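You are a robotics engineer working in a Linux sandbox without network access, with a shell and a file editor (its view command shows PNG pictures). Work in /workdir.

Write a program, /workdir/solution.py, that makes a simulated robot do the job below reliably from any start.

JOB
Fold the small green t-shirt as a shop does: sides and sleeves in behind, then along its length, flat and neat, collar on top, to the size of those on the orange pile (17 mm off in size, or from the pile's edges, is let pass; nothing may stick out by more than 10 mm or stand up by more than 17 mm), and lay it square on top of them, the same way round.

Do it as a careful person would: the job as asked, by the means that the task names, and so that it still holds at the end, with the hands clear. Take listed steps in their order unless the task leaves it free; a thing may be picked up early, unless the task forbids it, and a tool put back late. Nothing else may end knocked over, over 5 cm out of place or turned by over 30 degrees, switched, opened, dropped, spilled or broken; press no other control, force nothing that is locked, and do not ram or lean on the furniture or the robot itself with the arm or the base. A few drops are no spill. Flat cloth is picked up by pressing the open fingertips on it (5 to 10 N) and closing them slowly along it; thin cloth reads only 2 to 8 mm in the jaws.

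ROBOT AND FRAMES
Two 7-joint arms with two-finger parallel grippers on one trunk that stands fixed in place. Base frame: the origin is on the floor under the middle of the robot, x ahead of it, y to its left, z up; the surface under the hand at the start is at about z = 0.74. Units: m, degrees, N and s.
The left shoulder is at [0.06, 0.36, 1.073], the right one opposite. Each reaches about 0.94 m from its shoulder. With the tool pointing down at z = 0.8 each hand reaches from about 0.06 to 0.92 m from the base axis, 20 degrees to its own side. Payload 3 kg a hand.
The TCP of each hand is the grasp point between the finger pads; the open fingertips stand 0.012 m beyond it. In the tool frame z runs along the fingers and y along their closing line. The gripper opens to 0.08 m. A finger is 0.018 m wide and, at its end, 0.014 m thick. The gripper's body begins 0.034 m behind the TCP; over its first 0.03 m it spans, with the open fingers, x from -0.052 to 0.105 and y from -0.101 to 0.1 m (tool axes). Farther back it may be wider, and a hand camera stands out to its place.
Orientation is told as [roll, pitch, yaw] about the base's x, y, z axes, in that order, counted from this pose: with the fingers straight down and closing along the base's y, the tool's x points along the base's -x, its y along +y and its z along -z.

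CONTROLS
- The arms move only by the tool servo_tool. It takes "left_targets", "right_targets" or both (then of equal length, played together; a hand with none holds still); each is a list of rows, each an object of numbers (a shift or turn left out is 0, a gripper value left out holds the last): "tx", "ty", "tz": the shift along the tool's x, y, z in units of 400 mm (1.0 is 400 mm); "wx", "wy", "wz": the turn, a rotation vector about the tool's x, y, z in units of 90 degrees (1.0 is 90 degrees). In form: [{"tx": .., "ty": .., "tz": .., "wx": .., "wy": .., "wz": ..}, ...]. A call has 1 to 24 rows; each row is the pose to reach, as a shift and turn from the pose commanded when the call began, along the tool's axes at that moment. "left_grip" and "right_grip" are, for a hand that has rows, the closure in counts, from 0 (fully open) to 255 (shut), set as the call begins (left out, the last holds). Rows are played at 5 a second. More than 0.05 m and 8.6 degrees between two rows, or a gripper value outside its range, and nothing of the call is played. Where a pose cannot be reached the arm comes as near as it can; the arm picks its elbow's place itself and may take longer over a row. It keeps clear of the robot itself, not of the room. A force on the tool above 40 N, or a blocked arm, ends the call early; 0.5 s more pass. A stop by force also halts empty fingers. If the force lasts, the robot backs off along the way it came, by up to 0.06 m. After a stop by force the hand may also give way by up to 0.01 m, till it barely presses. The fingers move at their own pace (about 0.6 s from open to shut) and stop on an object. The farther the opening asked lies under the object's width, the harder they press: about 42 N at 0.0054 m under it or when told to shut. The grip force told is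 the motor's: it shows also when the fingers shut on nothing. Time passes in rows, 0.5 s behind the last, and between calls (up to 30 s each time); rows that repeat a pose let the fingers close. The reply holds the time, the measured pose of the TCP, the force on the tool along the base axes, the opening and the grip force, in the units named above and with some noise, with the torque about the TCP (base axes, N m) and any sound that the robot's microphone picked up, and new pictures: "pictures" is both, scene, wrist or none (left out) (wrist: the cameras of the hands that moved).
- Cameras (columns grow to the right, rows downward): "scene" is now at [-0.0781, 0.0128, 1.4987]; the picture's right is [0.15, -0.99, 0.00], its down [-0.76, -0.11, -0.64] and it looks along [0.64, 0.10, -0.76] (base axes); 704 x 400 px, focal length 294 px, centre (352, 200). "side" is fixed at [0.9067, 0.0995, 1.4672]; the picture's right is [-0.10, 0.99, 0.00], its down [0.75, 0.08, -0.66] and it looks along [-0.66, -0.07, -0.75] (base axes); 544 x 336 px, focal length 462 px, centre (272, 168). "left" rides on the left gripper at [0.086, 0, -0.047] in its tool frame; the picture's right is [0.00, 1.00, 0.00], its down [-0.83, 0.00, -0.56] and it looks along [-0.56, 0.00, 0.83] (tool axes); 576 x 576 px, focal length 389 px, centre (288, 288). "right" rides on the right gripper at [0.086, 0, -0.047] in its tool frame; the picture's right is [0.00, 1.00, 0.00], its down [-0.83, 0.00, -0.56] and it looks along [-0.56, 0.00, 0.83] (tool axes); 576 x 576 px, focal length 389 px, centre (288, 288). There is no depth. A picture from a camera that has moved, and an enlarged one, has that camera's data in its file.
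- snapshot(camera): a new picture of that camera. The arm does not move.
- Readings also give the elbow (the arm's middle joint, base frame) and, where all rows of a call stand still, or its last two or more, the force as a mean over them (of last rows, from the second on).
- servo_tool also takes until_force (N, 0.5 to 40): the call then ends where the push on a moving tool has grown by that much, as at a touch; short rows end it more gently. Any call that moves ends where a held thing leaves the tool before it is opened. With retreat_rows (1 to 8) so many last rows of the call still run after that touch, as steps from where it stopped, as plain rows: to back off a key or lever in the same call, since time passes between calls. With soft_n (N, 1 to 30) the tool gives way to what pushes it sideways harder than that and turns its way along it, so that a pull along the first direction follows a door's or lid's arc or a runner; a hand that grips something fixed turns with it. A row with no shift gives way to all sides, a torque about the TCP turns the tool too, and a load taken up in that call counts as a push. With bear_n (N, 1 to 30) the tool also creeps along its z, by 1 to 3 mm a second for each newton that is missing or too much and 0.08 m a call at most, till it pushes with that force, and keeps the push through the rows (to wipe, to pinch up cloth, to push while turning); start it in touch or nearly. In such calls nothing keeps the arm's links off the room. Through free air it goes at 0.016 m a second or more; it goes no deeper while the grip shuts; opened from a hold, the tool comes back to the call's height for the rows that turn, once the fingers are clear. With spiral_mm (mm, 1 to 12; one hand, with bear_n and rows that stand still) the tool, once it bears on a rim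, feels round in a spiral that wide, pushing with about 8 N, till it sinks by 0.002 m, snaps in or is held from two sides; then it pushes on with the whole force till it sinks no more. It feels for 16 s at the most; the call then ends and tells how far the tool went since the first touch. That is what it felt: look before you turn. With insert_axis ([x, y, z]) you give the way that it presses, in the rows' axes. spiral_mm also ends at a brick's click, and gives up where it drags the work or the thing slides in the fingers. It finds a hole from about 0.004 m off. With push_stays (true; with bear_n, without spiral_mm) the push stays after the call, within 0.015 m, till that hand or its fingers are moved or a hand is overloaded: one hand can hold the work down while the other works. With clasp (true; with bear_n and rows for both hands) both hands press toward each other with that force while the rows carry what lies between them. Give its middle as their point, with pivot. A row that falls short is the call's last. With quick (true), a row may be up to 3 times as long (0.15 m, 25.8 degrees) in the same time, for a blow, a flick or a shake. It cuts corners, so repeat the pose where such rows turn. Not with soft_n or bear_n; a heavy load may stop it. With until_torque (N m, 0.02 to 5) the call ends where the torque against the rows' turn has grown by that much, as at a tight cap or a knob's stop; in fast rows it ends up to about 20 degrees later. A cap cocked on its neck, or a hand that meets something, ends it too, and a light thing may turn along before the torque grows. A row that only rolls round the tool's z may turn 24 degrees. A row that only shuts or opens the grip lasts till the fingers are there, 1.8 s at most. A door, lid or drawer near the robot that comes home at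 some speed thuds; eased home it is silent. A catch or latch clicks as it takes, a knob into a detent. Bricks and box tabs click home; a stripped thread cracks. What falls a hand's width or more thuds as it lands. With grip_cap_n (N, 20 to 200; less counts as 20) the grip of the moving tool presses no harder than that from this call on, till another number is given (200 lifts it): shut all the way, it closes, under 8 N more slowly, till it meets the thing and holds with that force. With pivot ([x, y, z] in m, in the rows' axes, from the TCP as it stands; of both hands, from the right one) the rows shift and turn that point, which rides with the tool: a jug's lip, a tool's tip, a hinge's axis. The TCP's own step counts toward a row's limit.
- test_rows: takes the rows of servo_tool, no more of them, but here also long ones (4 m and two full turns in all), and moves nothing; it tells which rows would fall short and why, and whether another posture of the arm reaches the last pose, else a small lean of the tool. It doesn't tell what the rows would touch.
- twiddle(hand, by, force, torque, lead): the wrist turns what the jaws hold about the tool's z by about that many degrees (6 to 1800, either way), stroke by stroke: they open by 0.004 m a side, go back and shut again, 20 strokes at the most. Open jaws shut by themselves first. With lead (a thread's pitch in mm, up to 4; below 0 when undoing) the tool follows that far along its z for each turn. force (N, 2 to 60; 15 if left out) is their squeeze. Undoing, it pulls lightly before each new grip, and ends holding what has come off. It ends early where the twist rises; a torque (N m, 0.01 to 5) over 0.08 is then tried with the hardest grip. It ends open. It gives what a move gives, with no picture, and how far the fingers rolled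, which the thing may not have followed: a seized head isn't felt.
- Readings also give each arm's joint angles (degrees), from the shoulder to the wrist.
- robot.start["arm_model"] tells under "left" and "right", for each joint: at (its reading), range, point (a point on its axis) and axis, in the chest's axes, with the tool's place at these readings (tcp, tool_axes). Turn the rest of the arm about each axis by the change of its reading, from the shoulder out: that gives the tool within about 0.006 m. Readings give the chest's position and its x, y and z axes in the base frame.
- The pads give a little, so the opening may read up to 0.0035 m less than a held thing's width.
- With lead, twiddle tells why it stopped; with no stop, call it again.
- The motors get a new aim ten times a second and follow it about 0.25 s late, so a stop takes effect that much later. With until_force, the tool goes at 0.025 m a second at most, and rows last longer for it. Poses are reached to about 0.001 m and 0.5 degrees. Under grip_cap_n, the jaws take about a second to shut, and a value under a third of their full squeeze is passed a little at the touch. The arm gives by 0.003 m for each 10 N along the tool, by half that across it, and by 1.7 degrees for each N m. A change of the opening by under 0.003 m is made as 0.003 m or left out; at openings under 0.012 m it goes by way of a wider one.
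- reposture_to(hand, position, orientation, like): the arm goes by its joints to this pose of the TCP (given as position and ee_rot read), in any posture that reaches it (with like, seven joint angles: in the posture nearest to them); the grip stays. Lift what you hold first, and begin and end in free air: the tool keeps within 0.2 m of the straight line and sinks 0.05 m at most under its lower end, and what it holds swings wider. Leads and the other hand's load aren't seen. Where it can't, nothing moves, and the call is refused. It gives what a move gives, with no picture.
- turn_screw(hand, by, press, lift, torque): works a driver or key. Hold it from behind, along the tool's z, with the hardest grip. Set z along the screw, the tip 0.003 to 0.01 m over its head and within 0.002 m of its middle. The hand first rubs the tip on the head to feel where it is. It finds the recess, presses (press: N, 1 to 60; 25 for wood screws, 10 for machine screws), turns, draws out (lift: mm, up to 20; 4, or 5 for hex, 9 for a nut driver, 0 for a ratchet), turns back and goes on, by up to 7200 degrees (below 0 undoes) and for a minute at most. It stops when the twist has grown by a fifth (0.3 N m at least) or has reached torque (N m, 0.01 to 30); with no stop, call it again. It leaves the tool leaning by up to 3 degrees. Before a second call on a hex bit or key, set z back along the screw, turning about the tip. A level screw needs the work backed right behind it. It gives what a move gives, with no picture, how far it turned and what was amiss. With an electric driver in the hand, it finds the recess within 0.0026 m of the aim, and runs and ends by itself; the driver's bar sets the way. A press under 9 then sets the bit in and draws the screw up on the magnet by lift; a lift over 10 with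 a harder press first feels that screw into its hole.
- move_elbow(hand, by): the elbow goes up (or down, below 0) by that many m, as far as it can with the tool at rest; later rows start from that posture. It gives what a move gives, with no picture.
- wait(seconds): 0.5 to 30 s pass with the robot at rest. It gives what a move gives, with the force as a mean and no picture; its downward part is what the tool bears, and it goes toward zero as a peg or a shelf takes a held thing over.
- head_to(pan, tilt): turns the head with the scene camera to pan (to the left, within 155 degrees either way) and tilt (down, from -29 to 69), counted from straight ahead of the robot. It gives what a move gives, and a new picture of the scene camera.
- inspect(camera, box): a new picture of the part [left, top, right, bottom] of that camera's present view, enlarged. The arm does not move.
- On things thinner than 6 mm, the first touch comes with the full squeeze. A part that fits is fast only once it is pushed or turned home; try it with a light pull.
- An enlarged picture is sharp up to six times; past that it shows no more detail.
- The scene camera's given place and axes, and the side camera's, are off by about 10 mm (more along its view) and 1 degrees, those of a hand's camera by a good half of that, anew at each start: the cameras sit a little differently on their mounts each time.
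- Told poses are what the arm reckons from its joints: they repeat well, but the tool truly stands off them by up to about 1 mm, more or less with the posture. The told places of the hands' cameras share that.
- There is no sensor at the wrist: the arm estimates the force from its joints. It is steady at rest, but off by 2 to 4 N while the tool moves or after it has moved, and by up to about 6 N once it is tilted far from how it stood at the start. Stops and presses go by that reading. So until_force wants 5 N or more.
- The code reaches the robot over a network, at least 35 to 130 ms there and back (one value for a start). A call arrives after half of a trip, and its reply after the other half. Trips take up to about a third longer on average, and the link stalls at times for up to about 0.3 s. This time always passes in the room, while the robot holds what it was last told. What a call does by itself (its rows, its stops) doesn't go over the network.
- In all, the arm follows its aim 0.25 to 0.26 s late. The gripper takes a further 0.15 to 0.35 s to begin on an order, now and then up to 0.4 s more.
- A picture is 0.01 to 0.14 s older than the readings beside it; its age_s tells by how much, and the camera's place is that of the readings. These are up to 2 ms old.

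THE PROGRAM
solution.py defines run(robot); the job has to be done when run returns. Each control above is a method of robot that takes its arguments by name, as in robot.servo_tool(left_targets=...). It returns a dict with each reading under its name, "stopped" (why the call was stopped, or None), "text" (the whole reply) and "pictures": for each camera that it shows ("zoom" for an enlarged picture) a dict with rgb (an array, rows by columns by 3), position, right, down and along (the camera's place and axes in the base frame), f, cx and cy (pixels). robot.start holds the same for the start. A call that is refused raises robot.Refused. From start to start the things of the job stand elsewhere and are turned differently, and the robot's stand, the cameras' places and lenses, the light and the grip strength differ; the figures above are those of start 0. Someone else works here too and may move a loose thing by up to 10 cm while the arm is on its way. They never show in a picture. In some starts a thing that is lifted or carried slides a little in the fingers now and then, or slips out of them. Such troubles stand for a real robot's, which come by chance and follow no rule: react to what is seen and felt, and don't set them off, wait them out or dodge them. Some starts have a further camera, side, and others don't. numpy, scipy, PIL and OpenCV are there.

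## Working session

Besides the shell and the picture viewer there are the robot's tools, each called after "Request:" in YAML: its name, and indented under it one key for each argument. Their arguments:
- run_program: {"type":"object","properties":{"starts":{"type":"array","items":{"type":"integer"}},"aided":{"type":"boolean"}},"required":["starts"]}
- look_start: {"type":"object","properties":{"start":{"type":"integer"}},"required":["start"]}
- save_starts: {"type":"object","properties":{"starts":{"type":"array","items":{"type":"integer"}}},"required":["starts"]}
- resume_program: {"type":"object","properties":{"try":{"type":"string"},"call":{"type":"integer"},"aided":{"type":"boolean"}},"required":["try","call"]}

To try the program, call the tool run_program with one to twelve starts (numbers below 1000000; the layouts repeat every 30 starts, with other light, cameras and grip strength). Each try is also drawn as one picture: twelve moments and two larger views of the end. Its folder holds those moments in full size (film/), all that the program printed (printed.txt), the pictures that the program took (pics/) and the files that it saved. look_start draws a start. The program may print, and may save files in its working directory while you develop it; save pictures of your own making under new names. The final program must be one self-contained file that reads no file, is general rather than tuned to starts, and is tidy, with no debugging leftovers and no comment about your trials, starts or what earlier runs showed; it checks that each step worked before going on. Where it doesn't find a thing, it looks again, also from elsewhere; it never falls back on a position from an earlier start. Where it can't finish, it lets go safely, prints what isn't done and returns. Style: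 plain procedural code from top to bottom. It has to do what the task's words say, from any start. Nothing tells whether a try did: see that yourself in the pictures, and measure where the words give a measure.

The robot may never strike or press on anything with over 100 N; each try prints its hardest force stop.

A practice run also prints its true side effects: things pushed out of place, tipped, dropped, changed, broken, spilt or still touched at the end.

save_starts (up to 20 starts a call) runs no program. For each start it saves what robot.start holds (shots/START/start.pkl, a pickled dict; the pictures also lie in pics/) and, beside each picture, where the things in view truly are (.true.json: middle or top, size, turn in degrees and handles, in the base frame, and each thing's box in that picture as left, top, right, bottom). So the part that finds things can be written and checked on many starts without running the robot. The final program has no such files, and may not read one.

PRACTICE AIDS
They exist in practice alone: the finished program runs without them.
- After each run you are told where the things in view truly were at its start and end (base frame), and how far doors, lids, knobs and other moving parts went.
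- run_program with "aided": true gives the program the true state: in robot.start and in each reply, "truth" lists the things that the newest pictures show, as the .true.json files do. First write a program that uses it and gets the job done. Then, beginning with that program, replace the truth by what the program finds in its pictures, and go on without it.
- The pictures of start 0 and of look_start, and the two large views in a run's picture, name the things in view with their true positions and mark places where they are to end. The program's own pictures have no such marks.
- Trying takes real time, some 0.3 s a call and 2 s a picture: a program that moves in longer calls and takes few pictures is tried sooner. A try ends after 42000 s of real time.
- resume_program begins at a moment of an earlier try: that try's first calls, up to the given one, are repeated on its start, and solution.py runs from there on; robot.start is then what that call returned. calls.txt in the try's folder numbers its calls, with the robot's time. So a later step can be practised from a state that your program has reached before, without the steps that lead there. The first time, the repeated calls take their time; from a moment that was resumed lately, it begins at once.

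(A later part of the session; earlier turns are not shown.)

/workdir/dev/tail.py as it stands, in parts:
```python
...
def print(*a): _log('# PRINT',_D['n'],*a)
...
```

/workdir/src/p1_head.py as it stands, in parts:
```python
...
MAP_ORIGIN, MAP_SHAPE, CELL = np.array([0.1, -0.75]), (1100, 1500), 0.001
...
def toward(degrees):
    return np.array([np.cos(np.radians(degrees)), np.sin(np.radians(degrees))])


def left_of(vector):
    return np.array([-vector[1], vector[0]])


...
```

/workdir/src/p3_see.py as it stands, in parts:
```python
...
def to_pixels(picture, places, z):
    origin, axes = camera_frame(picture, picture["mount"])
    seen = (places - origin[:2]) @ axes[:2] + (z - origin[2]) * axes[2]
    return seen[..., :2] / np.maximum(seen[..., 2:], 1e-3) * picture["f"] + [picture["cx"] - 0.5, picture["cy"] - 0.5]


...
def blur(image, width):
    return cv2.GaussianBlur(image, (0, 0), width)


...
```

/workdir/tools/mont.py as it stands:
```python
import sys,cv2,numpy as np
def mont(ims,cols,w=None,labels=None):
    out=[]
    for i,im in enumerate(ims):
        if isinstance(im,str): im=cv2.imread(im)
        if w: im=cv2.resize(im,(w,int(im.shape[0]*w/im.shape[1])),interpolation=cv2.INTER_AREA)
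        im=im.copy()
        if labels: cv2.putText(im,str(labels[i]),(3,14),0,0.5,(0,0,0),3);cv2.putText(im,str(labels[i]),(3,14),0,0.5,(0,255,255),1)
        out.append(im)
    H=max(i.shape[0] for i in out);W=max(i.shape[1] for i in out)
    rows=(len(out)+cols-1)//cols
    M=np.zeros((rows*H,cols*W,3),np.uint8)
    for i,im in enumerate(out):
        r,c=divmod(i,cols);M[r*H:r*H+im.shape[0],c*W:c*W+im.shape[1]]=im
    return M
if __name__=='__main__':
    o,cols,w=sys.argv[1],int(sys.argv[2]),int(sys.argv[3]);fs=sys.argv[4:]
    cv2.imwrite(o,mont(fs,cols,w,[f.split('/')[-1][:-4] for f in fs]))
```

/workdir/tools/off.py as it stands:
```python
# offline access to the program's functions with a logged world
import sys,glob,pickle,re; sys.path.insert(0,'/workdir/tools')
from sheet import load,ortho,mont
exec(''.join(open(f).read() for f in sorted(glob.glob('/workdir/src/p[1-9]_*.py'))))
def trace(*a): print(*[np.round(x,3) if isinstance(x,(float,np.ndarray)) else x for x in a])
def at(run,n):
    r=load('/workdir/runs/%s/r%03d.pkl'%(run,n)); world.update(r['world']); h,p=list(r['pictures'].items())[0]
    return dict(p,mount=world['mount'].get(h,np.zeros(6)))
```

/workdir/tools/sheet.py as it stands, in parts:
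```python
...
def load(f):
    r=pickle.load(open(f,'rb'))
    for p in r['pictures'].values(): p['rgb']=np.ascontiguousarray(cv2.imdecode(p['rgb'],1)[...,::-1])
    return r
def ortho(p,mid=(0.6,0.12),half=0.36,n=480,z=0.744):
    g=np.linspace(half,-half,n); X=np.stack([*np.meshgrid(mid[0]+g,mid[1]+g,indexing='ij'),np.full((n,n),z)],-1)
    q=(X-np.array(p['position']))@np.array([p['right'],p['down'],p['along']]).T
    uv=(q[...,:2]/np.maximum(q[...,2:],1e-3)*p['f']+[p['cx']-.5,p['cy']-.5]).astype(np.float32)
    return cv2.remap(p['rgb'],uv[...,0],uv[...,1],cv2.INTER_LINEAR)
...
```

```bash
cd /workdir && cat tools/laid.py tools/sheet.py; grep -n "packet\|laid" runs/025_start165/log.txt | grep "#" | cut -c1-160; grep -n "packet\|laid" runs/025_start158/log.txt | grep "#" | cut -c1-160
```

```text
# laid.py out pat [width]: close top views of the strip, the packets and the laid shirt
import sys;sys.path.insert(0,'/workdir/tools')
from sheet import *
out,pat=sys.argv[1],sys.argv[2]; w=int(sys.argv[3]) if len(sys.argv)>3 else 370; cols=int(sys.argv[4]) if len(sys.argv)>4 else 5
kinds=(sys.argv[5] if len(sys.argv)>5 else 'strip,first,last,laid').split(',')
rows={k:[] for k in kinds}
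for d in sorted(sum([glob.glob('/workdir/runs/'+q) for q in pat.split(',')],[]),key=lambda s:int(re.findall(r'start(\d+)',s)[0])):
    log=open(d+'/log.txt').read(); ev=[(int(a),b,c) for a,b,c in re.findall(r'^# (\d+) (strip|packet|laid) (\S*)',log,re.M)]
    laid=[max(p[0] for p in ev if p[1]=="packet" and p[0]<=e[0]) for e in ev if e[1]=="laid"]; pk=[e for e in ev if e[1]=='packet' and e[0] not in laid]
    if 'laid' in kinds and not laid: continue
    pick={'strip':[e for e in ev if e[1]=='strip'][-1:],'first':pk[:1],'last':pk[-1:],'laid':[e for e in ev if e[1]=='packet' and e[0] in laid][-1:],'laid0':[e for e in ev if e[1]=='packet' and e[0] in laid][:1]}
    for k in kinds:
        if not pick[k]: rows[k].append((np.zeros((8,8,3),np.uint8),'')); continue
        n,_,mid=pick[k][0]; r=load(d+'/r%03d.pkl'%n); p=list(r['pictures'].values())[0]
        t=[t for t in r.get('truth') or [] if 'green' in t['name']]
        mid=eval(mid) if k!='strip' else (t[0]['centre'][:2] if t else (0.6,0.08))
        im=ortho(p,mid,0.24 if k=='strip' else 0.15,560,z=0.795 if 'laid' in k else 0.752)[...,::-1]; im=np.clip(im*(200/max(np.percentile(im,85),50)),0,255).astype(np.uint8)
        rows[k].append((im,d.split('start')[1]+':%d'%n+(' z%.3f'%t[0]['top_z'] if t else '')))
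N=len(rows[kinds[0]]); al=[]
for i in range(0,N,cols):
    for k in kinds: al+=(rows[k][i:i+cols]+[(np.zeros((8,8,3),np.uint8),'')]*cols)[:cols]
cv2.imwrite(out,mont([a for a,b in al],cols,w,[b for a,b in al]))
# sheet.py out run cols width [cams] [from] [to]: top views (ortho) for snapshots, scene crops otherwise
import sys,glob,pickle,cv2,numpy as np,re
sys.path.insert(0,'/workdir/tools')
from mont import mont
def load(f):
    r=pickle.load(open(f,'rb'))
    for p in r['pictures'].values(): p['rgb']=np.ascontiguousarray(cv2.imdecode(p['rgb'],1)[...,::-1])
    return r
def ortho(p,mid=(0.6,0.12),half=0.36,n=480,z=0.744):
    g=np.linspace(half,-half,n); X=np.stack([*np.meshgrid(mid[0]+g,mid[1]+g,indexing='ij'),np.full((n,n),z)],-1)
    q=(X-np.array(p['position']))@np.array([p['right'],p['down'],p['along']]).T
    uv=(q[...,:2]/np.maximum(q[...,2:],1e-3)*p['f']+[p['cx']-.5,p['cy']-.5]).astype(np.float32)
    return cv2.remap(p['rgb'],uv[...,0],uv[...,1],cv2.INTER_LINEAR)
if __name__=='__main__':
    out,pat,cols,w,kinds=sys.argv[1],sys.argv[2],int(sys.argv[3]),int(sys.argv[4]),sys.argv[5]
    sl=eval('slice(%s)'%sys.argv[6]) if len(sys.argv)>6 else slice(None)
    ims=[];lab=[]
    for d in sorted(sum([glob.glob('/workdir/runs/'+q) for q in pat.split(',')],[]),key=lambda s:int(re.findall(r'start(\d+)',s)[0])):
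        row=[]
        for f in sorted(glob.glob(d+'/r[0-9]*.pkl')):
            r=load(f)
            for c,p in r['pictures'].items():
                snap='left_position' not in r
                if c in('left','right') and snap and 't' in kinds: im=ortho(p)
                elif c=='scene' and 's' in kinds: im=cv2.resize(p['rgb'][:,152:552],(480,480))
                elif c in('left','right') and not snap and 'w' in kinds: im=p['rgb']
                elif c in('left','right') and snap and 'r' in kinds: im=p['rgb']
                elif c=='zoom' and 'z' in kinds: im=p['rgb']
                else: continue
                row.append((im[...,::-1],d.split('start')[1]+':'+f[-7:-4]+c[0]))
        row=row[sl]
        while len(row)%cols and len(row)>1: row.append((np.zeros((8,8,3),np.uint8),''))
        ims+=[a for a,b in row];lab+=[b for a,b in row]
    cv2.imwrite(out,mont(ims,cols,w,lab))
384:# 111 packet [0.6875,0.1192] -6.635 [0.2189,0.1846] [[0.5848,0.222],[0.582,0.0407]]
410:# 119 packet [0.4939,0.131] 176.5 [0.2184,0.1885] [[0.6015,0.0335],[0.5949,0.2169]]
426:# 123 packet [0.4941,0.1313] 176.4 [0.2191,0.1886] [[0.6014,0.0335],[0.5953,0.2166]]
468:# 136 packet [0.5497,-0.2532] 14.05 [0.2361,0.2036] [[0.4218,-0.1822],[0.449,-0.3491]]
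486:# 140 laid [0.0239,0.0095,0.022]
531:# 154 packet [0.5522,-0.2521] 12.88 [0.2369,0.2023] [[0.4234,-0.1802],[0.4504,-0.3489]]
549:# 158 laid [0.0224,0.0085,0.03]
1331:# 392 packet [0.6793,0.1206] -1.771 [0.2178,0.1846] [[0.5732,0.2143],[0.5718,0.0303]]
1369:# 404 packet [0.4913,0.1282] 179.3 [0.2153,0.184] [[0.5927,0.0356],[0.6021,0.2206]]
1385:# 408 packet [0.4914,0.1282] 179.3 [0.2167,0.184] [[0.5929,0.0351],[0.6024,0.2208]]
1421:# 419 packet [0.5419,-0.2567] 11.87 [0.2183,0.2056] [[0.4191,-0.1791],[0.4516,-0.3588]]
1439:# 423 laid [0.022,0.0115,0.01]
1987:# 584 packet [0.701,0.1151] -8.303 [0.2199,0.1796] [[0.6021,0.2196],[0.5881,0.0418]]
2025:# 596 packet [0.4911,0.1306] 177.5 [0.2206,0.1806] [[0.5988,0.0356],[0.5993,0.2152]]
2041:# 600 packet [0.4912,0.1306] 177.4 [0.2211,0.1812] [[0.5988,0.0354],[0.6002,0.2152]]
2077:# 611 packet [0.5525,-0.2486] 6.927 [0.234,0.192] [[0.4239,-0.1748],[0.4566,-0.3566]]
2095:# 615 laid [0.0144,0.,0.0215]
472:# 138 packet [0.7311,0.0459] -0.8815 [0.2215,0.1811] [[0.6298,0.1359],[0.6166,-0.042]]
498:# 146 packet [0.5462,0.11] 174.1 [0.2148,0.1838] [[0.6374,0.0142],[0.6642,0.1909]]
550:# 161 packet [0.5458,0.1098] 175.2 [0.2165,0.1826] [[0.6377,0.014],[0.6638,0.1916]]
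592:# 174 packet [0.7124,-0.1918] 20.6 [0.2257,0.2033] [[0.5717,-0.1378],[0.6389,-0.3099]]
622:# 182 laid [0.0181,0.,0.011]
667:# 196 packet [0.7152,-0.1908] 19.98 [0.2303,0.2038] [[0.5724,-0.1358],[0.6398,-0.3116]]
685:# 200 laid [0.02,0.0055,0.0055]
```

```bash
cd /workdir && cat > tools/alllaid.py <<'EOF'
# alllaid.py out pat width cols [first|all|last]: face-down packet and laid views for every laying
import sys;sys.path.insert(0,'/workdir/tools')
from sheet import *
out,pat,w,cols=sys.argv[1],sys.argv[2],int(sys.argv[3]),int(sys.argv[4]); kinds=(sys.argv[5] if len(sys.argv)>5 else 'down,laid').split(',')
sl=eval('slice(%s)'%sys.argv[6]) if len(sys.argv)>6 else slice(None)
items=[]
def view(d,n,mid,z,half=0.15):
    r=load(d+'/r%03d.pkl'%n); p=list(r['pictures'].values())[0]
    t=[t for t in r.get('truth') or [] if 'green' in t['name']]
    if mid is None: mid=t[0]['centre'][:2] if t else (0.62,0.08)
    im=ortho(p,mid,half,600,z=z)[...,::-1]; im=np.clip(im*(215/max(np.percentile(im,85),50)),0,255).astype(np.uint8)
    return im,d.split('start')[1]+':%d'%n+(' z%d'%round(t[0]['top_z']*1000-(782 if z>0.78 else 740)) if t else '')
for d in sorted(sum([glob.glob('/workdir/runs/'+q) for q in pat.split(',')],[]),key=lambda s:int(re.findall(r'start(\d+)',s)[0])):
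    cur={}; lay=False
    for l in open(d+'/log.txt'):
        w_=l.split()
        if 'lay_on_pile' in l and 'let_go' in l and not lay: lay=True; cur=dict(cur); items.append(cur)
        if len(w_)>3 and w_[0]=='#' and w_[2]=='strip': cur={'strip':(d,int(w_[1]),None,0.748,0.24)}; lay=False
        if len(w_)>3 and w_[0]=='#' and w_[2]=='packet':
            if lay: cur.setdefault('laid0',(d,int(w_[1]),eval(w_[3]),0.795)); cur['laid']=(d,int(w_[1]),eval(w_[3]),0.795)
            else: cur.setdefault('first',(d,int(w_[1]),eval(w_[3]),0.752)); cur['down']=(d,int(w_[1]),eval(w_[3]),0.752)
items=items[sl]; al=[]; blank=(np.zeros((8,8,3),np.uint8),'')
for i in range(0,len(items),cols):
    for k in kinds: al+=([view(*it[k]) if k in it else blank for it in items[i:i+cols]]+[blank]*cols)[:cols]
cv2.imwrite(out,mont([a for a,b in al],cols,w,[b for a,b in al])); print(len(items))
EOF
python tools/alllaid.py view/a1.png '025_*' 320 6 strip,down,laid0 0,6; python tools/alllaid.py view/a2.png '025_*' 320 6 strip,down,laid0 8,14; python tools/res.py '025_*' | tr '|' '\n' | grep -E "LAID|\)" | cut -c1-120
```

```text
6
6
152) 279:191x173 z40 
 LAID 319:206x170 z41 [[-106, -89], [102, -84], [98, 79], [-107, 90]] 
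 LAID 337:204x174 z34 [[-104, -89], [104, -84], [96, 85], [-105, 90]] 
 LAID 575:200x178 z38 [[-107, -80], [86, -96], [100, 89], [-106, 93]]
155) 310:190x171 z40 
 LAID 351:195x174 z39 [[-102, -86], [93, -79], [89, 89], [-108, 94]] 
 LAID 369:195x173 z32 [[-101, -85], [94, -78], [90, 89], [-107, 94]]
158) 138:195x165 z42 
 LAID 182:203x173 z37 [[-105, -90], [111, -76], [82, 96], [-110, 84]] 
 LAID 200:211x164 z30 [[-103, -90], [112, -77], [100, 76], [-107, 85]]
159) 277:192x155 z46 
 LAID 318:196x158 z47 [[-105, -81], [93, -66], [86, 87], [-108, 83]] 
 LAID 336:194x164 z40 [[-104, -81], [94, -74], [85, 92], [-105, 83]]
160) 463:193x170 z37 
 LAID 498:208x184 z37 [[-105, -92], [96, -100], [97, 86], [-119, 89]] 
 LAID 516:207x186 z31 [[-104, -93], [96, -102], [99, 87], [-117, 90]]
161) 138:215x152 z37 
 LAID 358:202x171 z41 [[-109, -81], [91, -96], [98, 77], [-108, 90]] 
 LAID 376:207x171 z37 [[-108, -81], [99, -95], [104, 76], [-105, 90]] 
 LAID 592:197x168 z38 [[-101, -88], [89, -79], [88, 88], [-116, 80]]
162) 131:183x174 z46 
 LAID 162:206x168 z37 [[-103, -79], [110, -72], [92, 95], [-108, 89]] 
 LAID 180:205x172 z35 [[-95, -86], [113, -75], [97, 94], [-106, 90]] 
164) 183:192x172 z38 
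165) 111:182x176 z41 
 LAID 140:202x178 z34 [[-105, -85], [102, -72], [88, 113], [-109, 88]] 
 LAID 158:203x178 z29 [[-103, -86], [103, -73], [93, 112], [-107, 86]] 
 LAID 423:190x189 z36 [[-104, -91], [85, -95], [83, 104], [-106, 89]] 
 LAID 615:206x176 z38 [[-100, -85], [98, -92], [107, 91], [-109, 84]]
168) 115:193x165 z42 
 LAID 156:199x173 z35 [[-105, -85], [99, -74], [87, 100], [-107, 88]] 
 LAID 174:198x172 z31 [[-104, -85], [100, -73], [87, 99], [-106, 88]]
170) 140:191x170 z38 
 LAID 177:188x185 z44 [[-112, -88], [86, -93], [71, 97], [-108, 93]] 
 LAID 195:192x182 z36 [[-111, -88], [89, -91], [71, 99], [-115, 86]]
171) 147:191x167 z37 
 LAID 186:197x170 z41 [[-107, -89], [84, -87], [90, 79], [-113, 85]] 
 LAID 204:200x168 z36 [[-104, -88], [91, -84], [93, 81], [-112, 85]] 
 LAID 649:205x174 z37 [[-107, -86], [100, -94], [102, 75], [-101, 94]]
```

View /workdir/view/a1.png

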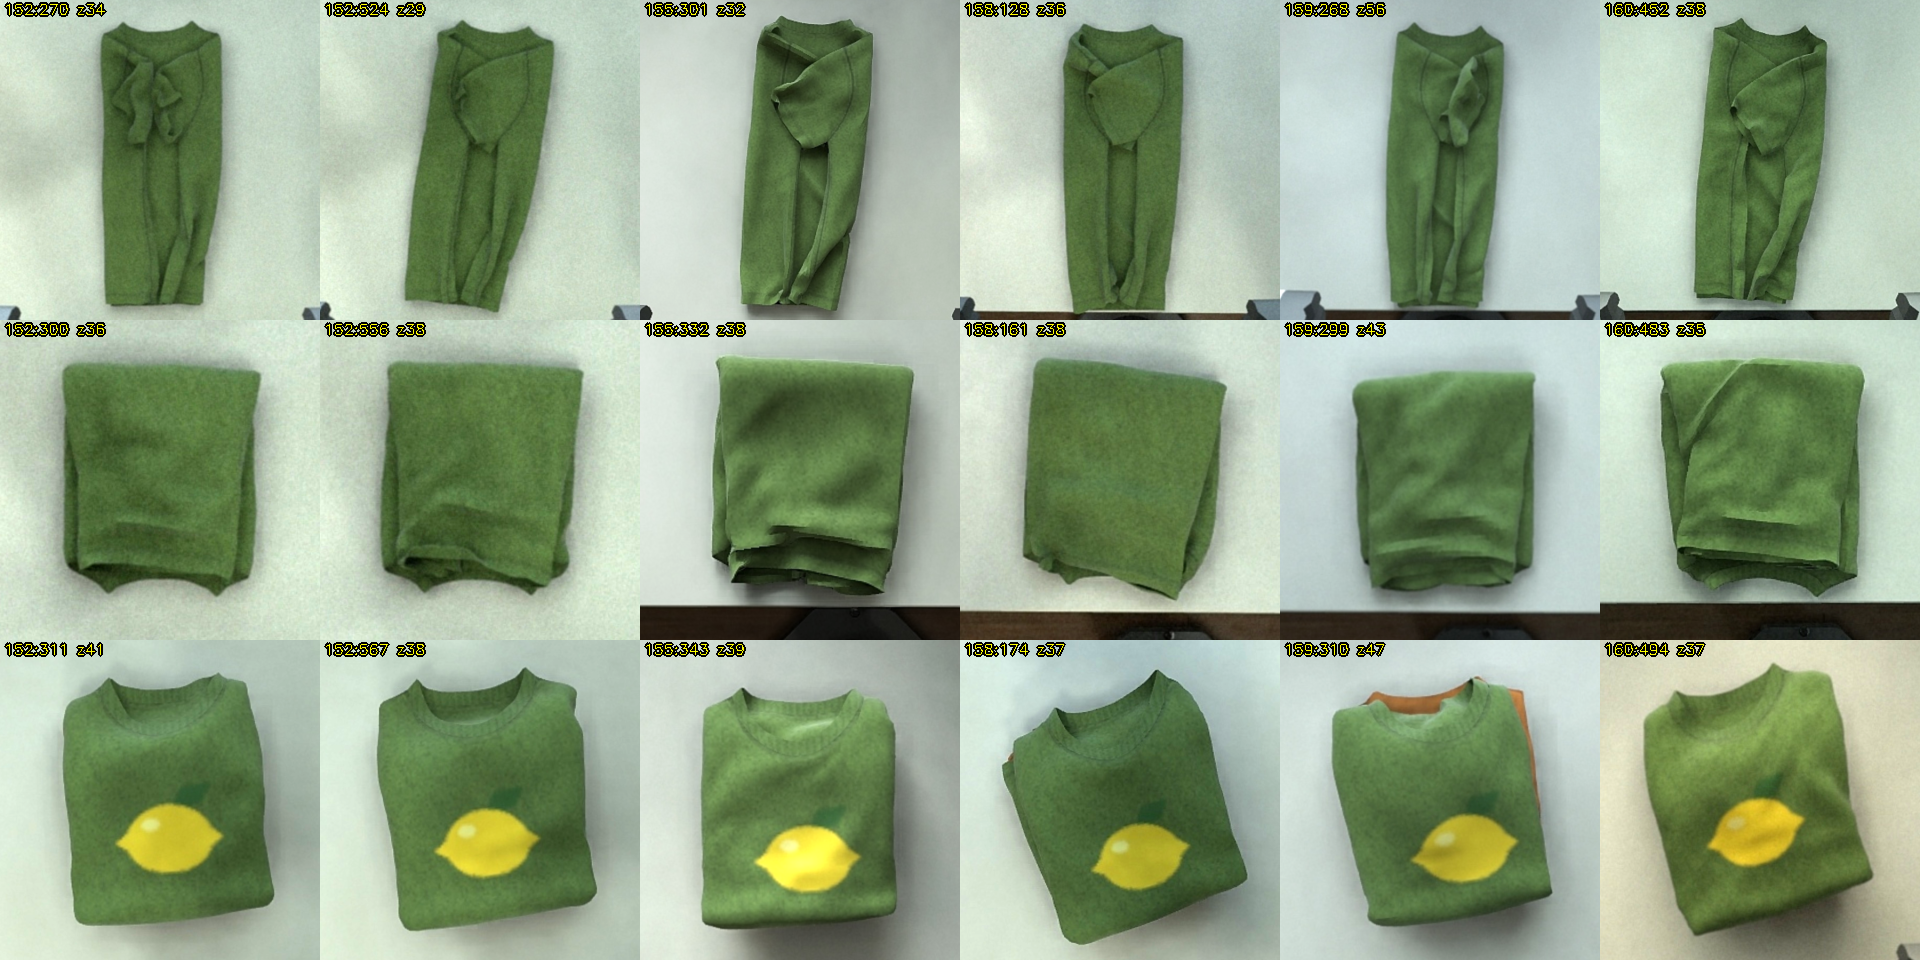

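View /workdir/view/a2.png

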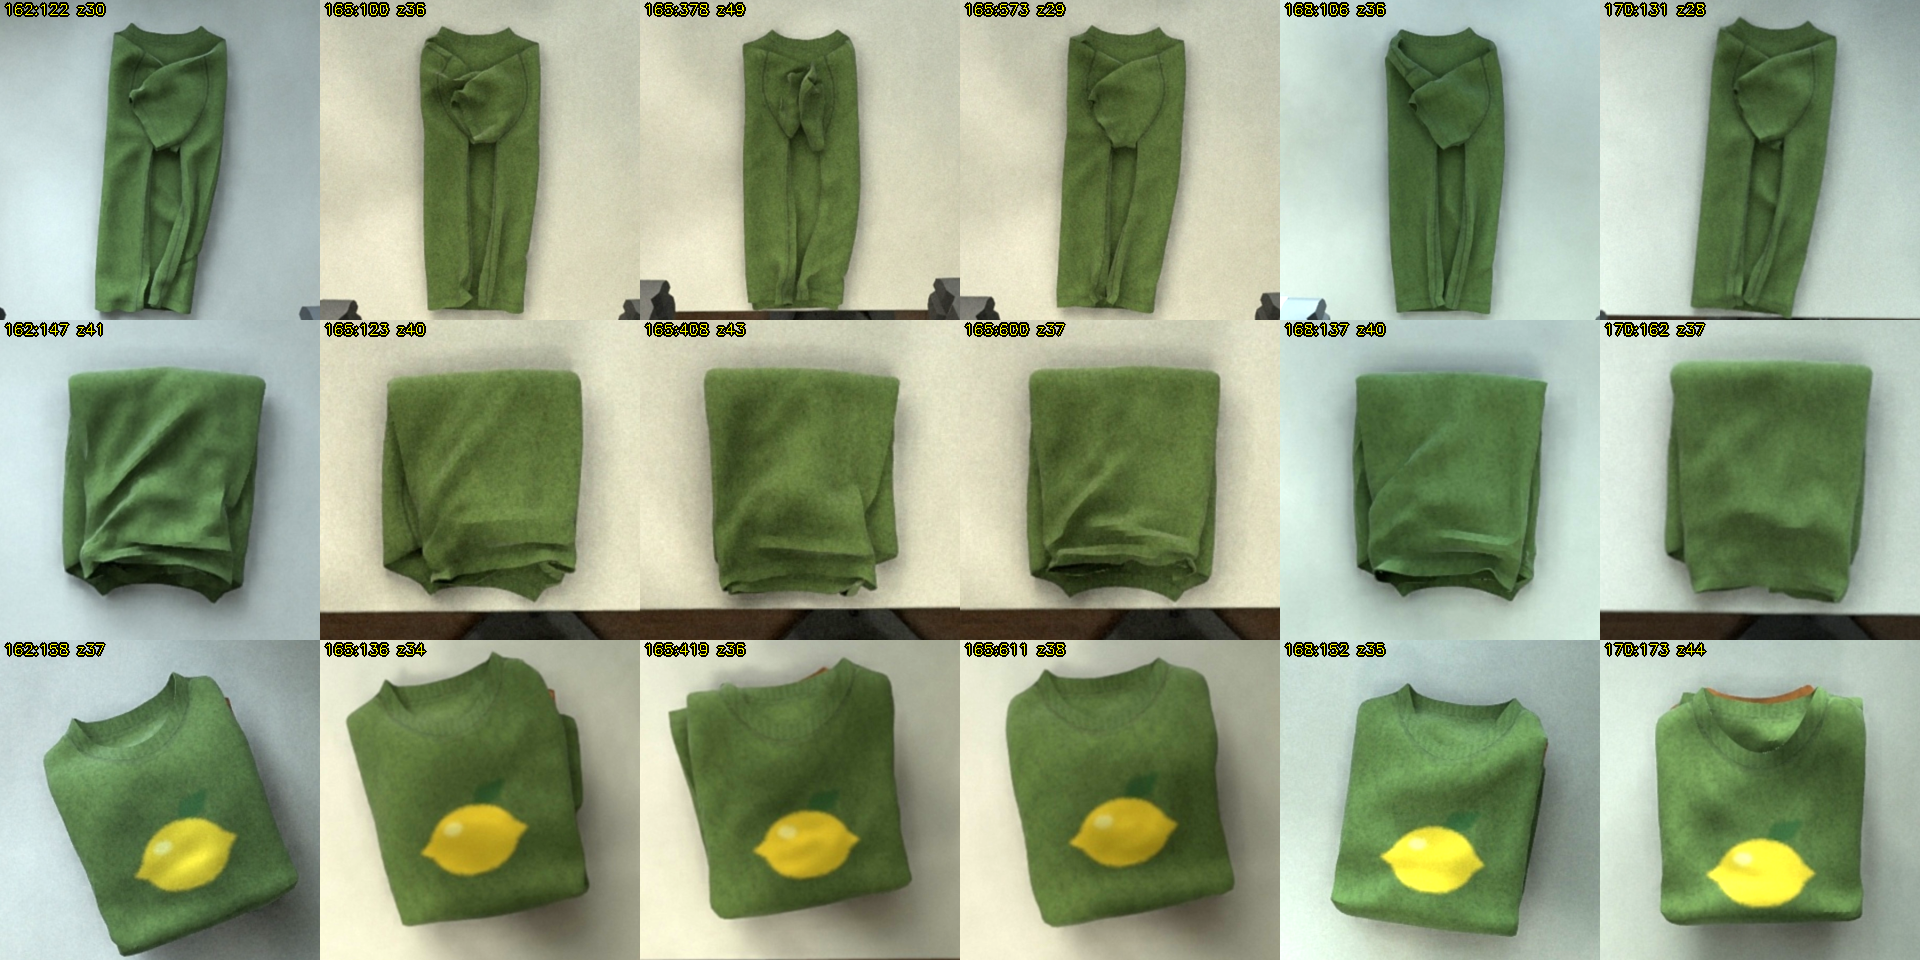

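```bash
cd /workdir && python tools/alllaid.py view/a1.png '025_*' 240 8 first,down,laid0 0,16
```

```text
16
```

View /workdir/view/a1.png

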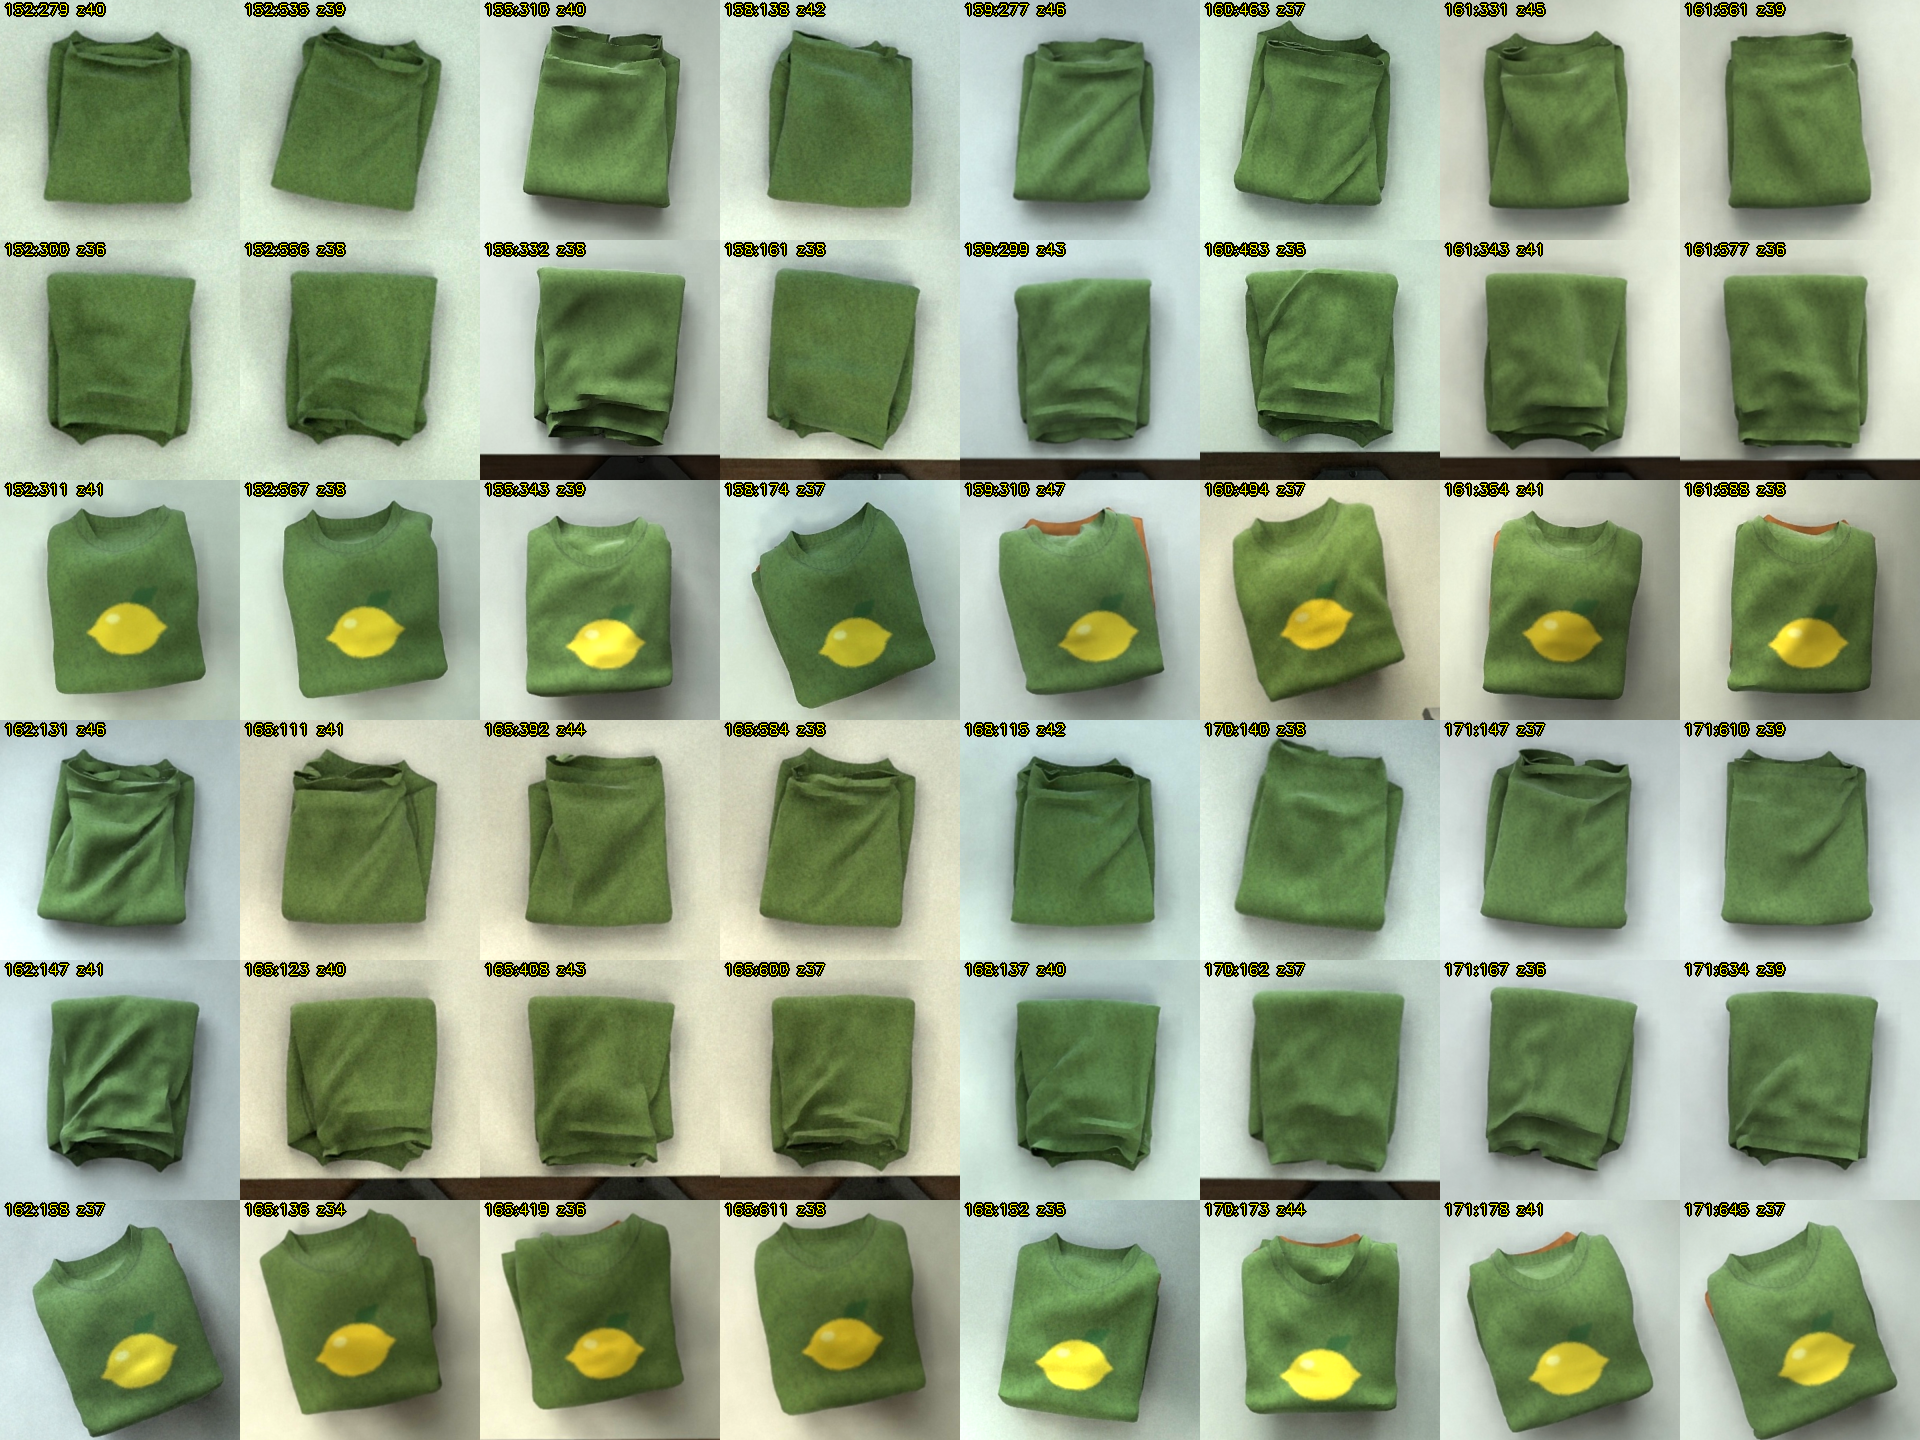

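```bash
cd /workdir && cat > tools/lenfold2.py <<'EOF'
# lenfold2.py out pat width cols [slice]: strip and packet in the same window, with the hands' places
import sys;sys.path.insert(0,'/workdir/tools')
from sheet import *
out,pat,w,cols=sys.argv[1],sys.argv[2],int(sys.argv[3]),int(sys.argv[4]); sl=eval('slice(%s)'%sys.argv[5]) if len(sys.argv)>5 else slice(None)
items=[]
pos=lambda l:[np.array(eval(x))[:2] for x in re.findall(r' [lr]:(\[[^\]]*\])',l)]
for d in sorted(sum([glob.glob('/workdir/runs/'+q) for q in pat.split(',')],[])):
    cur=None
    for l in open(d+'/log.txt'):
        s=l.split()
        if len(s)>3 and s[0]=='#' and s[2]=='strip': cur={'d':d,'strip':int(s[1])}
        if cur and 'pinch<pinch_pair<fold_length' in l: cur['a']=pos(l)
        if cur and 'carry_pair<fold_length' in l: cur['b']=pos(l)
        if cur and len(s)>3 and s[0]=='#' and s[2]=='packet' and 'b' in cur: cur['packet']=int(s[1]); items.append(cur); cur=None
items=items[sl]; al=[]; H=0.27; N=700
for it in items:
    mid=(np.mean(it['a'],0)+[0.19,0]); px=lambda p:tuple(int(v) for v in ((mid-p)[::-1]/H/2+.5)*N)
    ims=[]
    for k in('strip','packet'):
        r=load(it['d']+'/r%03d.pkl'%it[k]); h,p=list(r['pictures'].items())[0]
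        from scipy.spatial.transform import Rotation
        m=r['world']['mount'][h]; A=np.array([p['right'],p['down'],p['along']]).T; p['position']=p['position']+A@m[:3]; p['right'],p['down'],p['along']=(A@Rotation.from_rotvec(m[3:]).as_matrix()).T
        im=ortho(p,mid,H,N,z=0.75)[...,::-1]; ims.append(np.clip(im*(215/max(np.percentile(im,85),50)),0,255).astype(np.uint8).copy())
    g=ims[0].astype(float); mask=((g[...,1]>1.1*g[...,2])&(g[...,1]>1.25*g[...,0])).astype(np.uint8)
    cv2.drawContours(ims[1],[max(cv2.findContours(mask,0,1)[0],key=cv2.contourArea)],0,(255,0,0),2)
    for p in it['a']: cv2.circle(ims[0],px(p),6,(0,0,255),-1)
    for p in it['b']: cv2.circle(ims[1],px(p),6,(0,0,255),-1)
    al.append((np.hstack([im[:,175:525] for im in ims]),it['d'][-3:]+':%d'%it['packet']))
cv2.imwrite(out,mont([a for a,b in al],cols,w,[b for a,b in al])); print(len(items))
EOF
python tools/lenfold2.py view/a1.png '025_start165,025_start158,025_start161,025_start168,025_start170,025_start171,025_start155' 480 4
```

```text
12
```

View /workdir/view/a1.png

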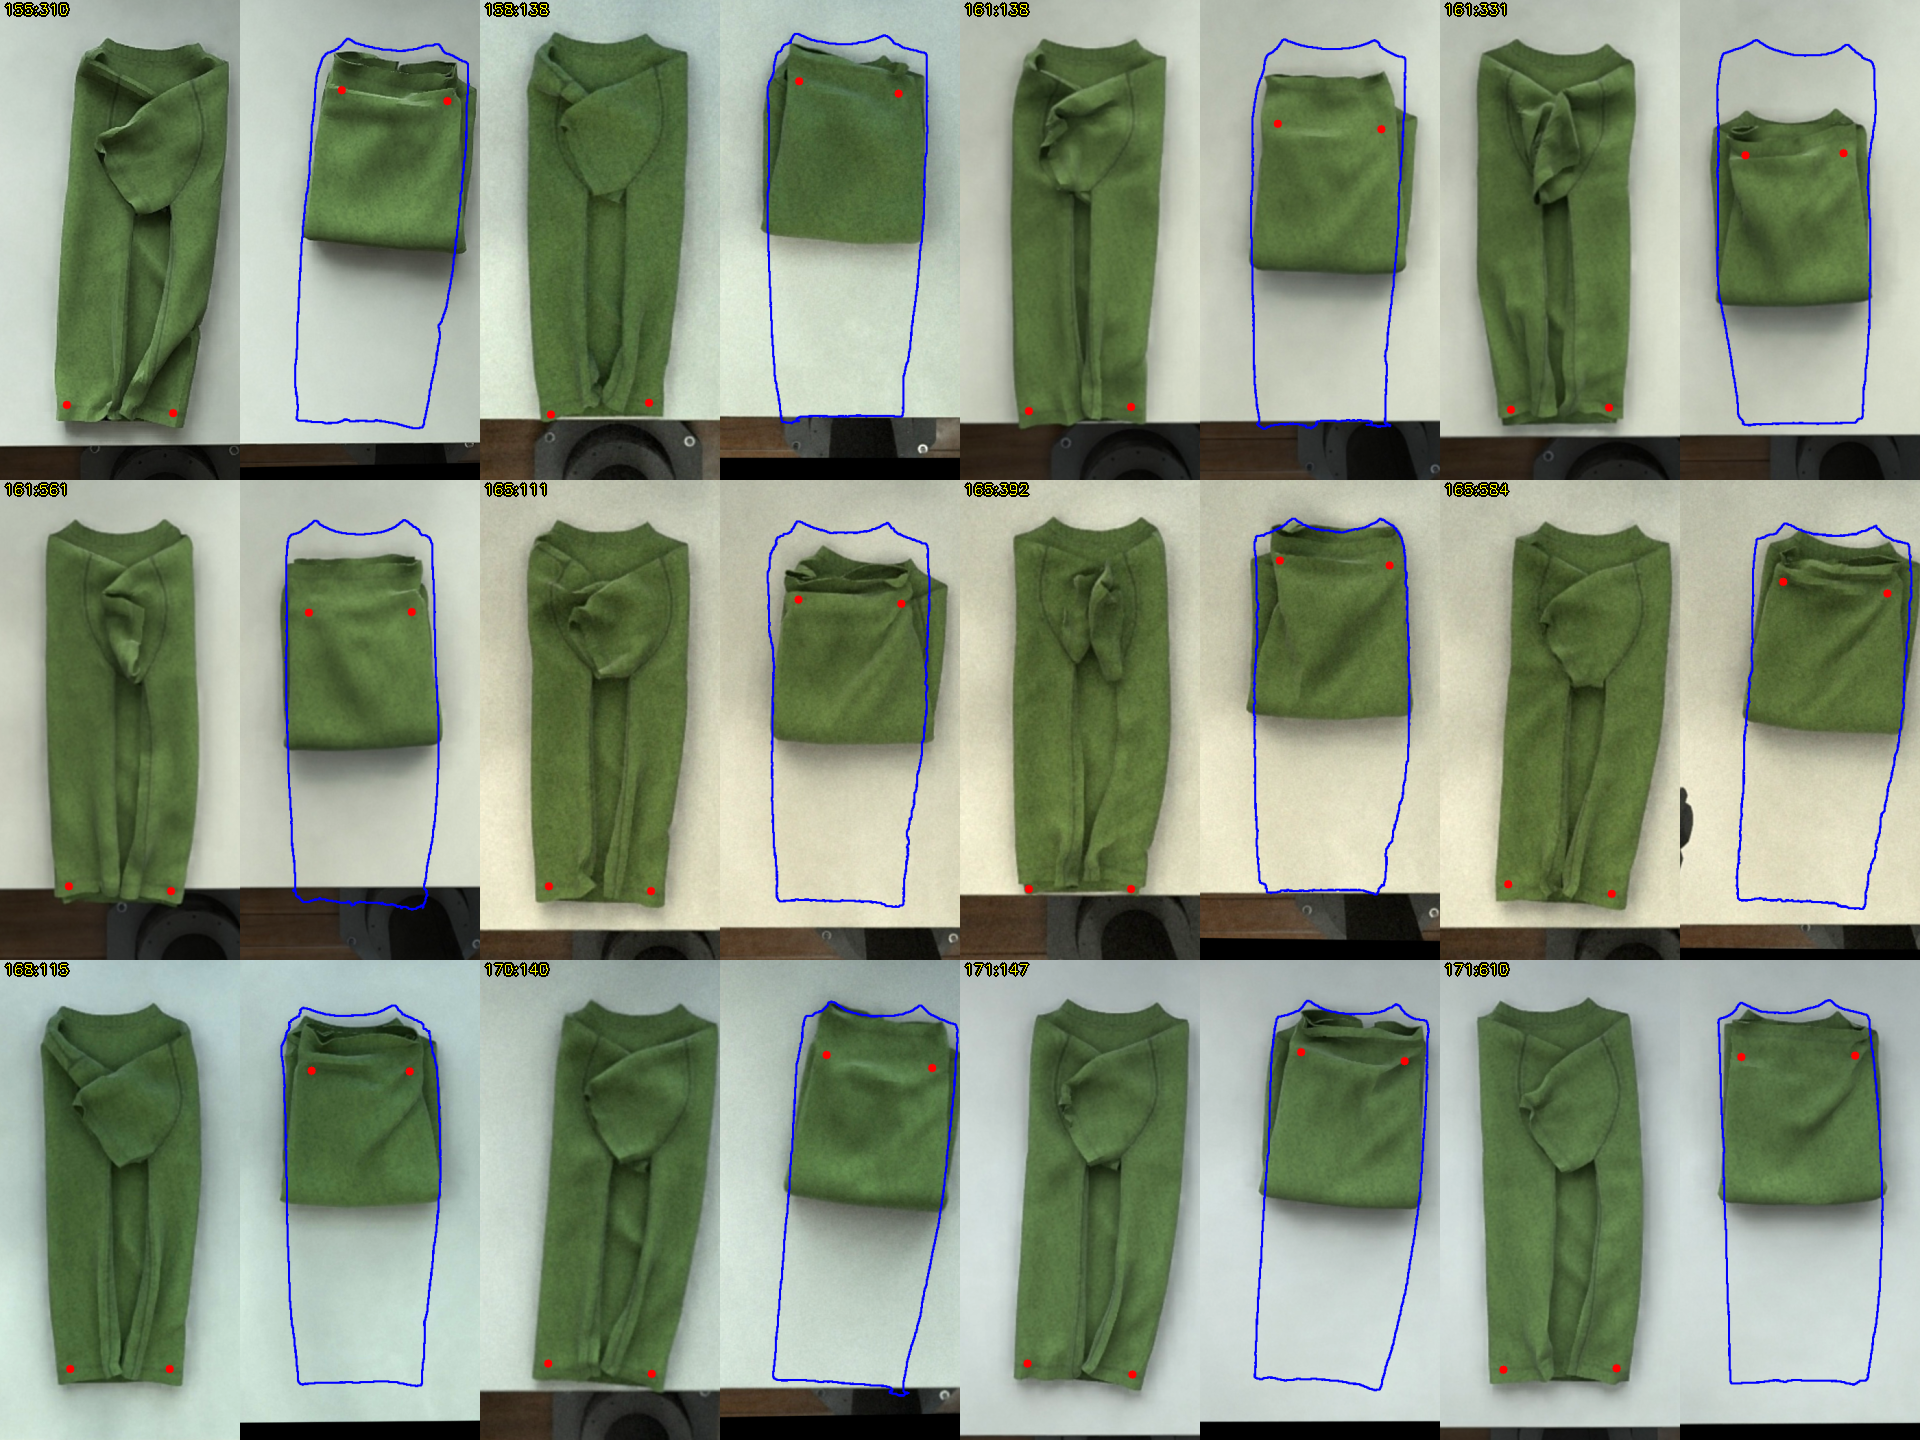

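```bash
cd /workdir && for d in runs/025_*; do awk -v d=${d: -3} '/T green/{split($0,a,"top ");split(a[2],b," ");z=b[1]} /^# [0-9]+ top/{printf "%s@%s top %.0f med %.0f good %.2f true %.0f\n",d,$2,$4*1000,$5*1000,$6,z*1000-782}' $d/log.txt; done; cat tools/stereo2.py
```

```text
152@319 top 40 med 30 good 0.98 true 41
152@337 top 40 med 28 good 0.99 true 34
152@575 top 36 med 29 good 0.99 true 38
155@351 top 39 med 25 good 1.00 true 39
155@369 top 30 med 22 good 1.00 true 32
158@182 top 40 med 29 good 0.90 true 37
158@200 top 30 med 25 good 1.00 true 30
159@318 top 47 med 34 good 0.99 true 47
159@336 top 41 med 30 good 1.00 true 40
160@498 top 37 med 27 good 0.99 true 37
160@516 top 30 med 22 good 1.00 true 31
161@358 top 41 med 28 good 1.00 true 41
161@376 top 38 med 25 good 1.00 true 37
161@592 top 38 med 29 good 1.00 true 38
162@162 top 36 med 31 good 0.98 true 37
162@180 top 35 med 28 good 0.99 true 35
165@140 top 50 med 28 good 0.93 true 34
165@158 top 54 med 24 good 0.97 true 29
165@423 top 38 med 28 good 0.98 true 36
165@615 top 49 med 28 good 0.99 true 38
168@156 top 40 med 24 good 0.99 true 35
168@174 top 42 med 23 good 1.00 true 31
170@177 top 42 med 26 good 1.00 true 44
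170@195 top 28 med 22 good 1.00 true 36
171@186 top 44 med 30 good 1.00 true 41
171@204 top 38 med 26 good 1.00 true 36
171@649 top 38 med 29 good 1.00 true 37
import sys; sys.path.insert(0,'/workdir/tools')
exec(open('/workdir/tools/off.py').read())
def top_heights(pictures, packet, floor):
    along, across = np.meshgrid(np.arange(-0.08, 0.09, CELL), np.arange(-0.07, 0.07, CELL))
    places = packet["middle"] + along[..., None] * packet["way"] + across[..., None] * left_of(packet["way"])
    blur = lambda image, width: cv2.GaussianBlur(image, (0, 0), width)
    greys = [np.log(picture["rgb"].sum(axis=2, dtype=np.float32) + 20) for picture in pictures]
    weaves = [np.clip(blur(grey, 0.8) - blur(grey, 5), -CL, CL) for grey in greys]
    heights, likeness = np.arange(0.005, 0.06, 0.001), []
    for height in heights:
        one, two = (cv2.remap(weave, to_pixels(picture, places, floor + height).astype(np.float32), None, cv2.INTER_LINEAR)
                    for weave, picture in zip(weaves, pictures))
        likeness.append(blur(one * two, W) / np.sqrt(blur(one * one, W) * blur(two * two, W) + 1e-12))
    sure=np.max(likeness, axis=0) > 0.5
    return heights[np.argmax(likeness, axis=0)][sure],sure.mean()
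for CL,W in ((1,7),(0.04,7),(0.04,5),(0.025,7)):
  out=[]
  for d in sorted(glob.glob('/workdir/runs/'+sys.argv[1])):
    run=d.split('/')[-1]; log=open(d+'/log.txt').read(); ns=[int(f[-7:-4]) for f in sorted(glob.glob(d+'/r[0-9]*.pkl')) if 'stereo_view' in pickle.load(open(f,'rb'))['who']]
    if len(ns)<4: continue
    pk=re.findall(r'^# (\d+) packet (\S+) (\S+)',log,re.M)[-1]
    pics=[at(run,n) for n in ns[2:4]]; t=[t for t in load(d+'/r%03d.pkl'%ns[2])['truth'] if 'green' in t['name']][0]
    h,s=top_heights(pics,dict(middle=np.array(eval(pk[1])),way=toward(float(pk[2]))),0.782)
    out.append('%s t%.0f m%.0f/%.0f s%.2f'%(run[-3:],1000*(t['top_z']-0.782),1000*np.percentile(h,98.5),1000*np.median(h),s))
  print(CL,W,' | '.join(out))
```

```bash
cd /workdir && cat > tools/stereo3.py <<'EOF'
import sys; sys.path.insert(0,'/workdir/tools')
exec(open('/workdir/tools/off.py').read())
def cases(pat):
    for d in sorted(glob.glob('/workdir/runs/'+pat)):
        run=d.split('/')[-1]; L=open(d+'/log.txt').read().split('\n'); snaps=[]
        for l in L:
            s=l.split()
            if 'photograph' in l: snaps.append(int(s[0][1:-1]))
            if 'T green' in l: z=float(l.split('top ')[1].split()[0])
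            if len(s)>3 and s[0]=='#' and s[2]=='packet': sh=dict(middle=np.array(eval(s[3])),way=toward(float(s[4])))
            if len(s)>3 and s[0]=='#' and s[2]=='top': yield run,snaps[-2:],sh,z
def hmap(pictures,shirt,clip=1,lo=0.8,hi=5,W=7):
    along, across = np.meshgrid(np.arange(-0.08, 0.09, CELL), np.arange(-0.07, 0.07, CELL))
    places = shirt["middle"] + along[..., None] * shirt["way"] + across[..., None] * left_of(shirt["way"])
    greys = [np.log(picture["rgb"].sum(axis=2, dtype=np.float32) + 20) for picture in pictures]
    weaves = [np.clip(blur(grey, lo) - blur(grey, hi),-clip,clip) for grey in greys]
    heights, likeness = np.arange(0.005, 0.07, 0.0005), []
    for z in heights:
        one, two = (cv2.remap(weave, to_pixels(picture, places, z+0.782).astype(np.float32), None, cv2.INTER_LINEAR) for weave, picture in zip(weaves, pictures))
        likeness.append(blur(one * two, W) / np.sqrt(blur(one * one, W) * blur(two * two, W) + 1e-12))
    return heights[np.argmax(likeness,0)],np.max(likeness,0),cv2.remap(pictures[0]['rgb'][...,::-1].copy(),to_pixels(pictures[0],places,0.81).astype(np.float32),None,1)
if __name__=='__main__':
    al=[]
    for run,ns,sh,z in cases(sys.argv[1]):
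        h,b,im=hmap([at(run,n) for n in ns],sh,*eval(sys.argv[2]))
        c=cv2.applyColorMap(np.clip(h/0.06*255,0,255).astype(np.uint8),cv2.COLORMAP_JET); c[b<0.5]//=3
        al.append((np.vstack([im,c]),'%s:%d t%.0f m%.0f'%(run[-3:],ns[1],1000*(z-0.782),1000*np.percentile(h[b>0.5],98.5))))
    cv2.imwrite('view/a1.png',mont([a for a,b in al],9,200,[b for a,b in al]))
EOF
python tools/stereo3.py '025_*' '()'
```

```text
(no output)
```

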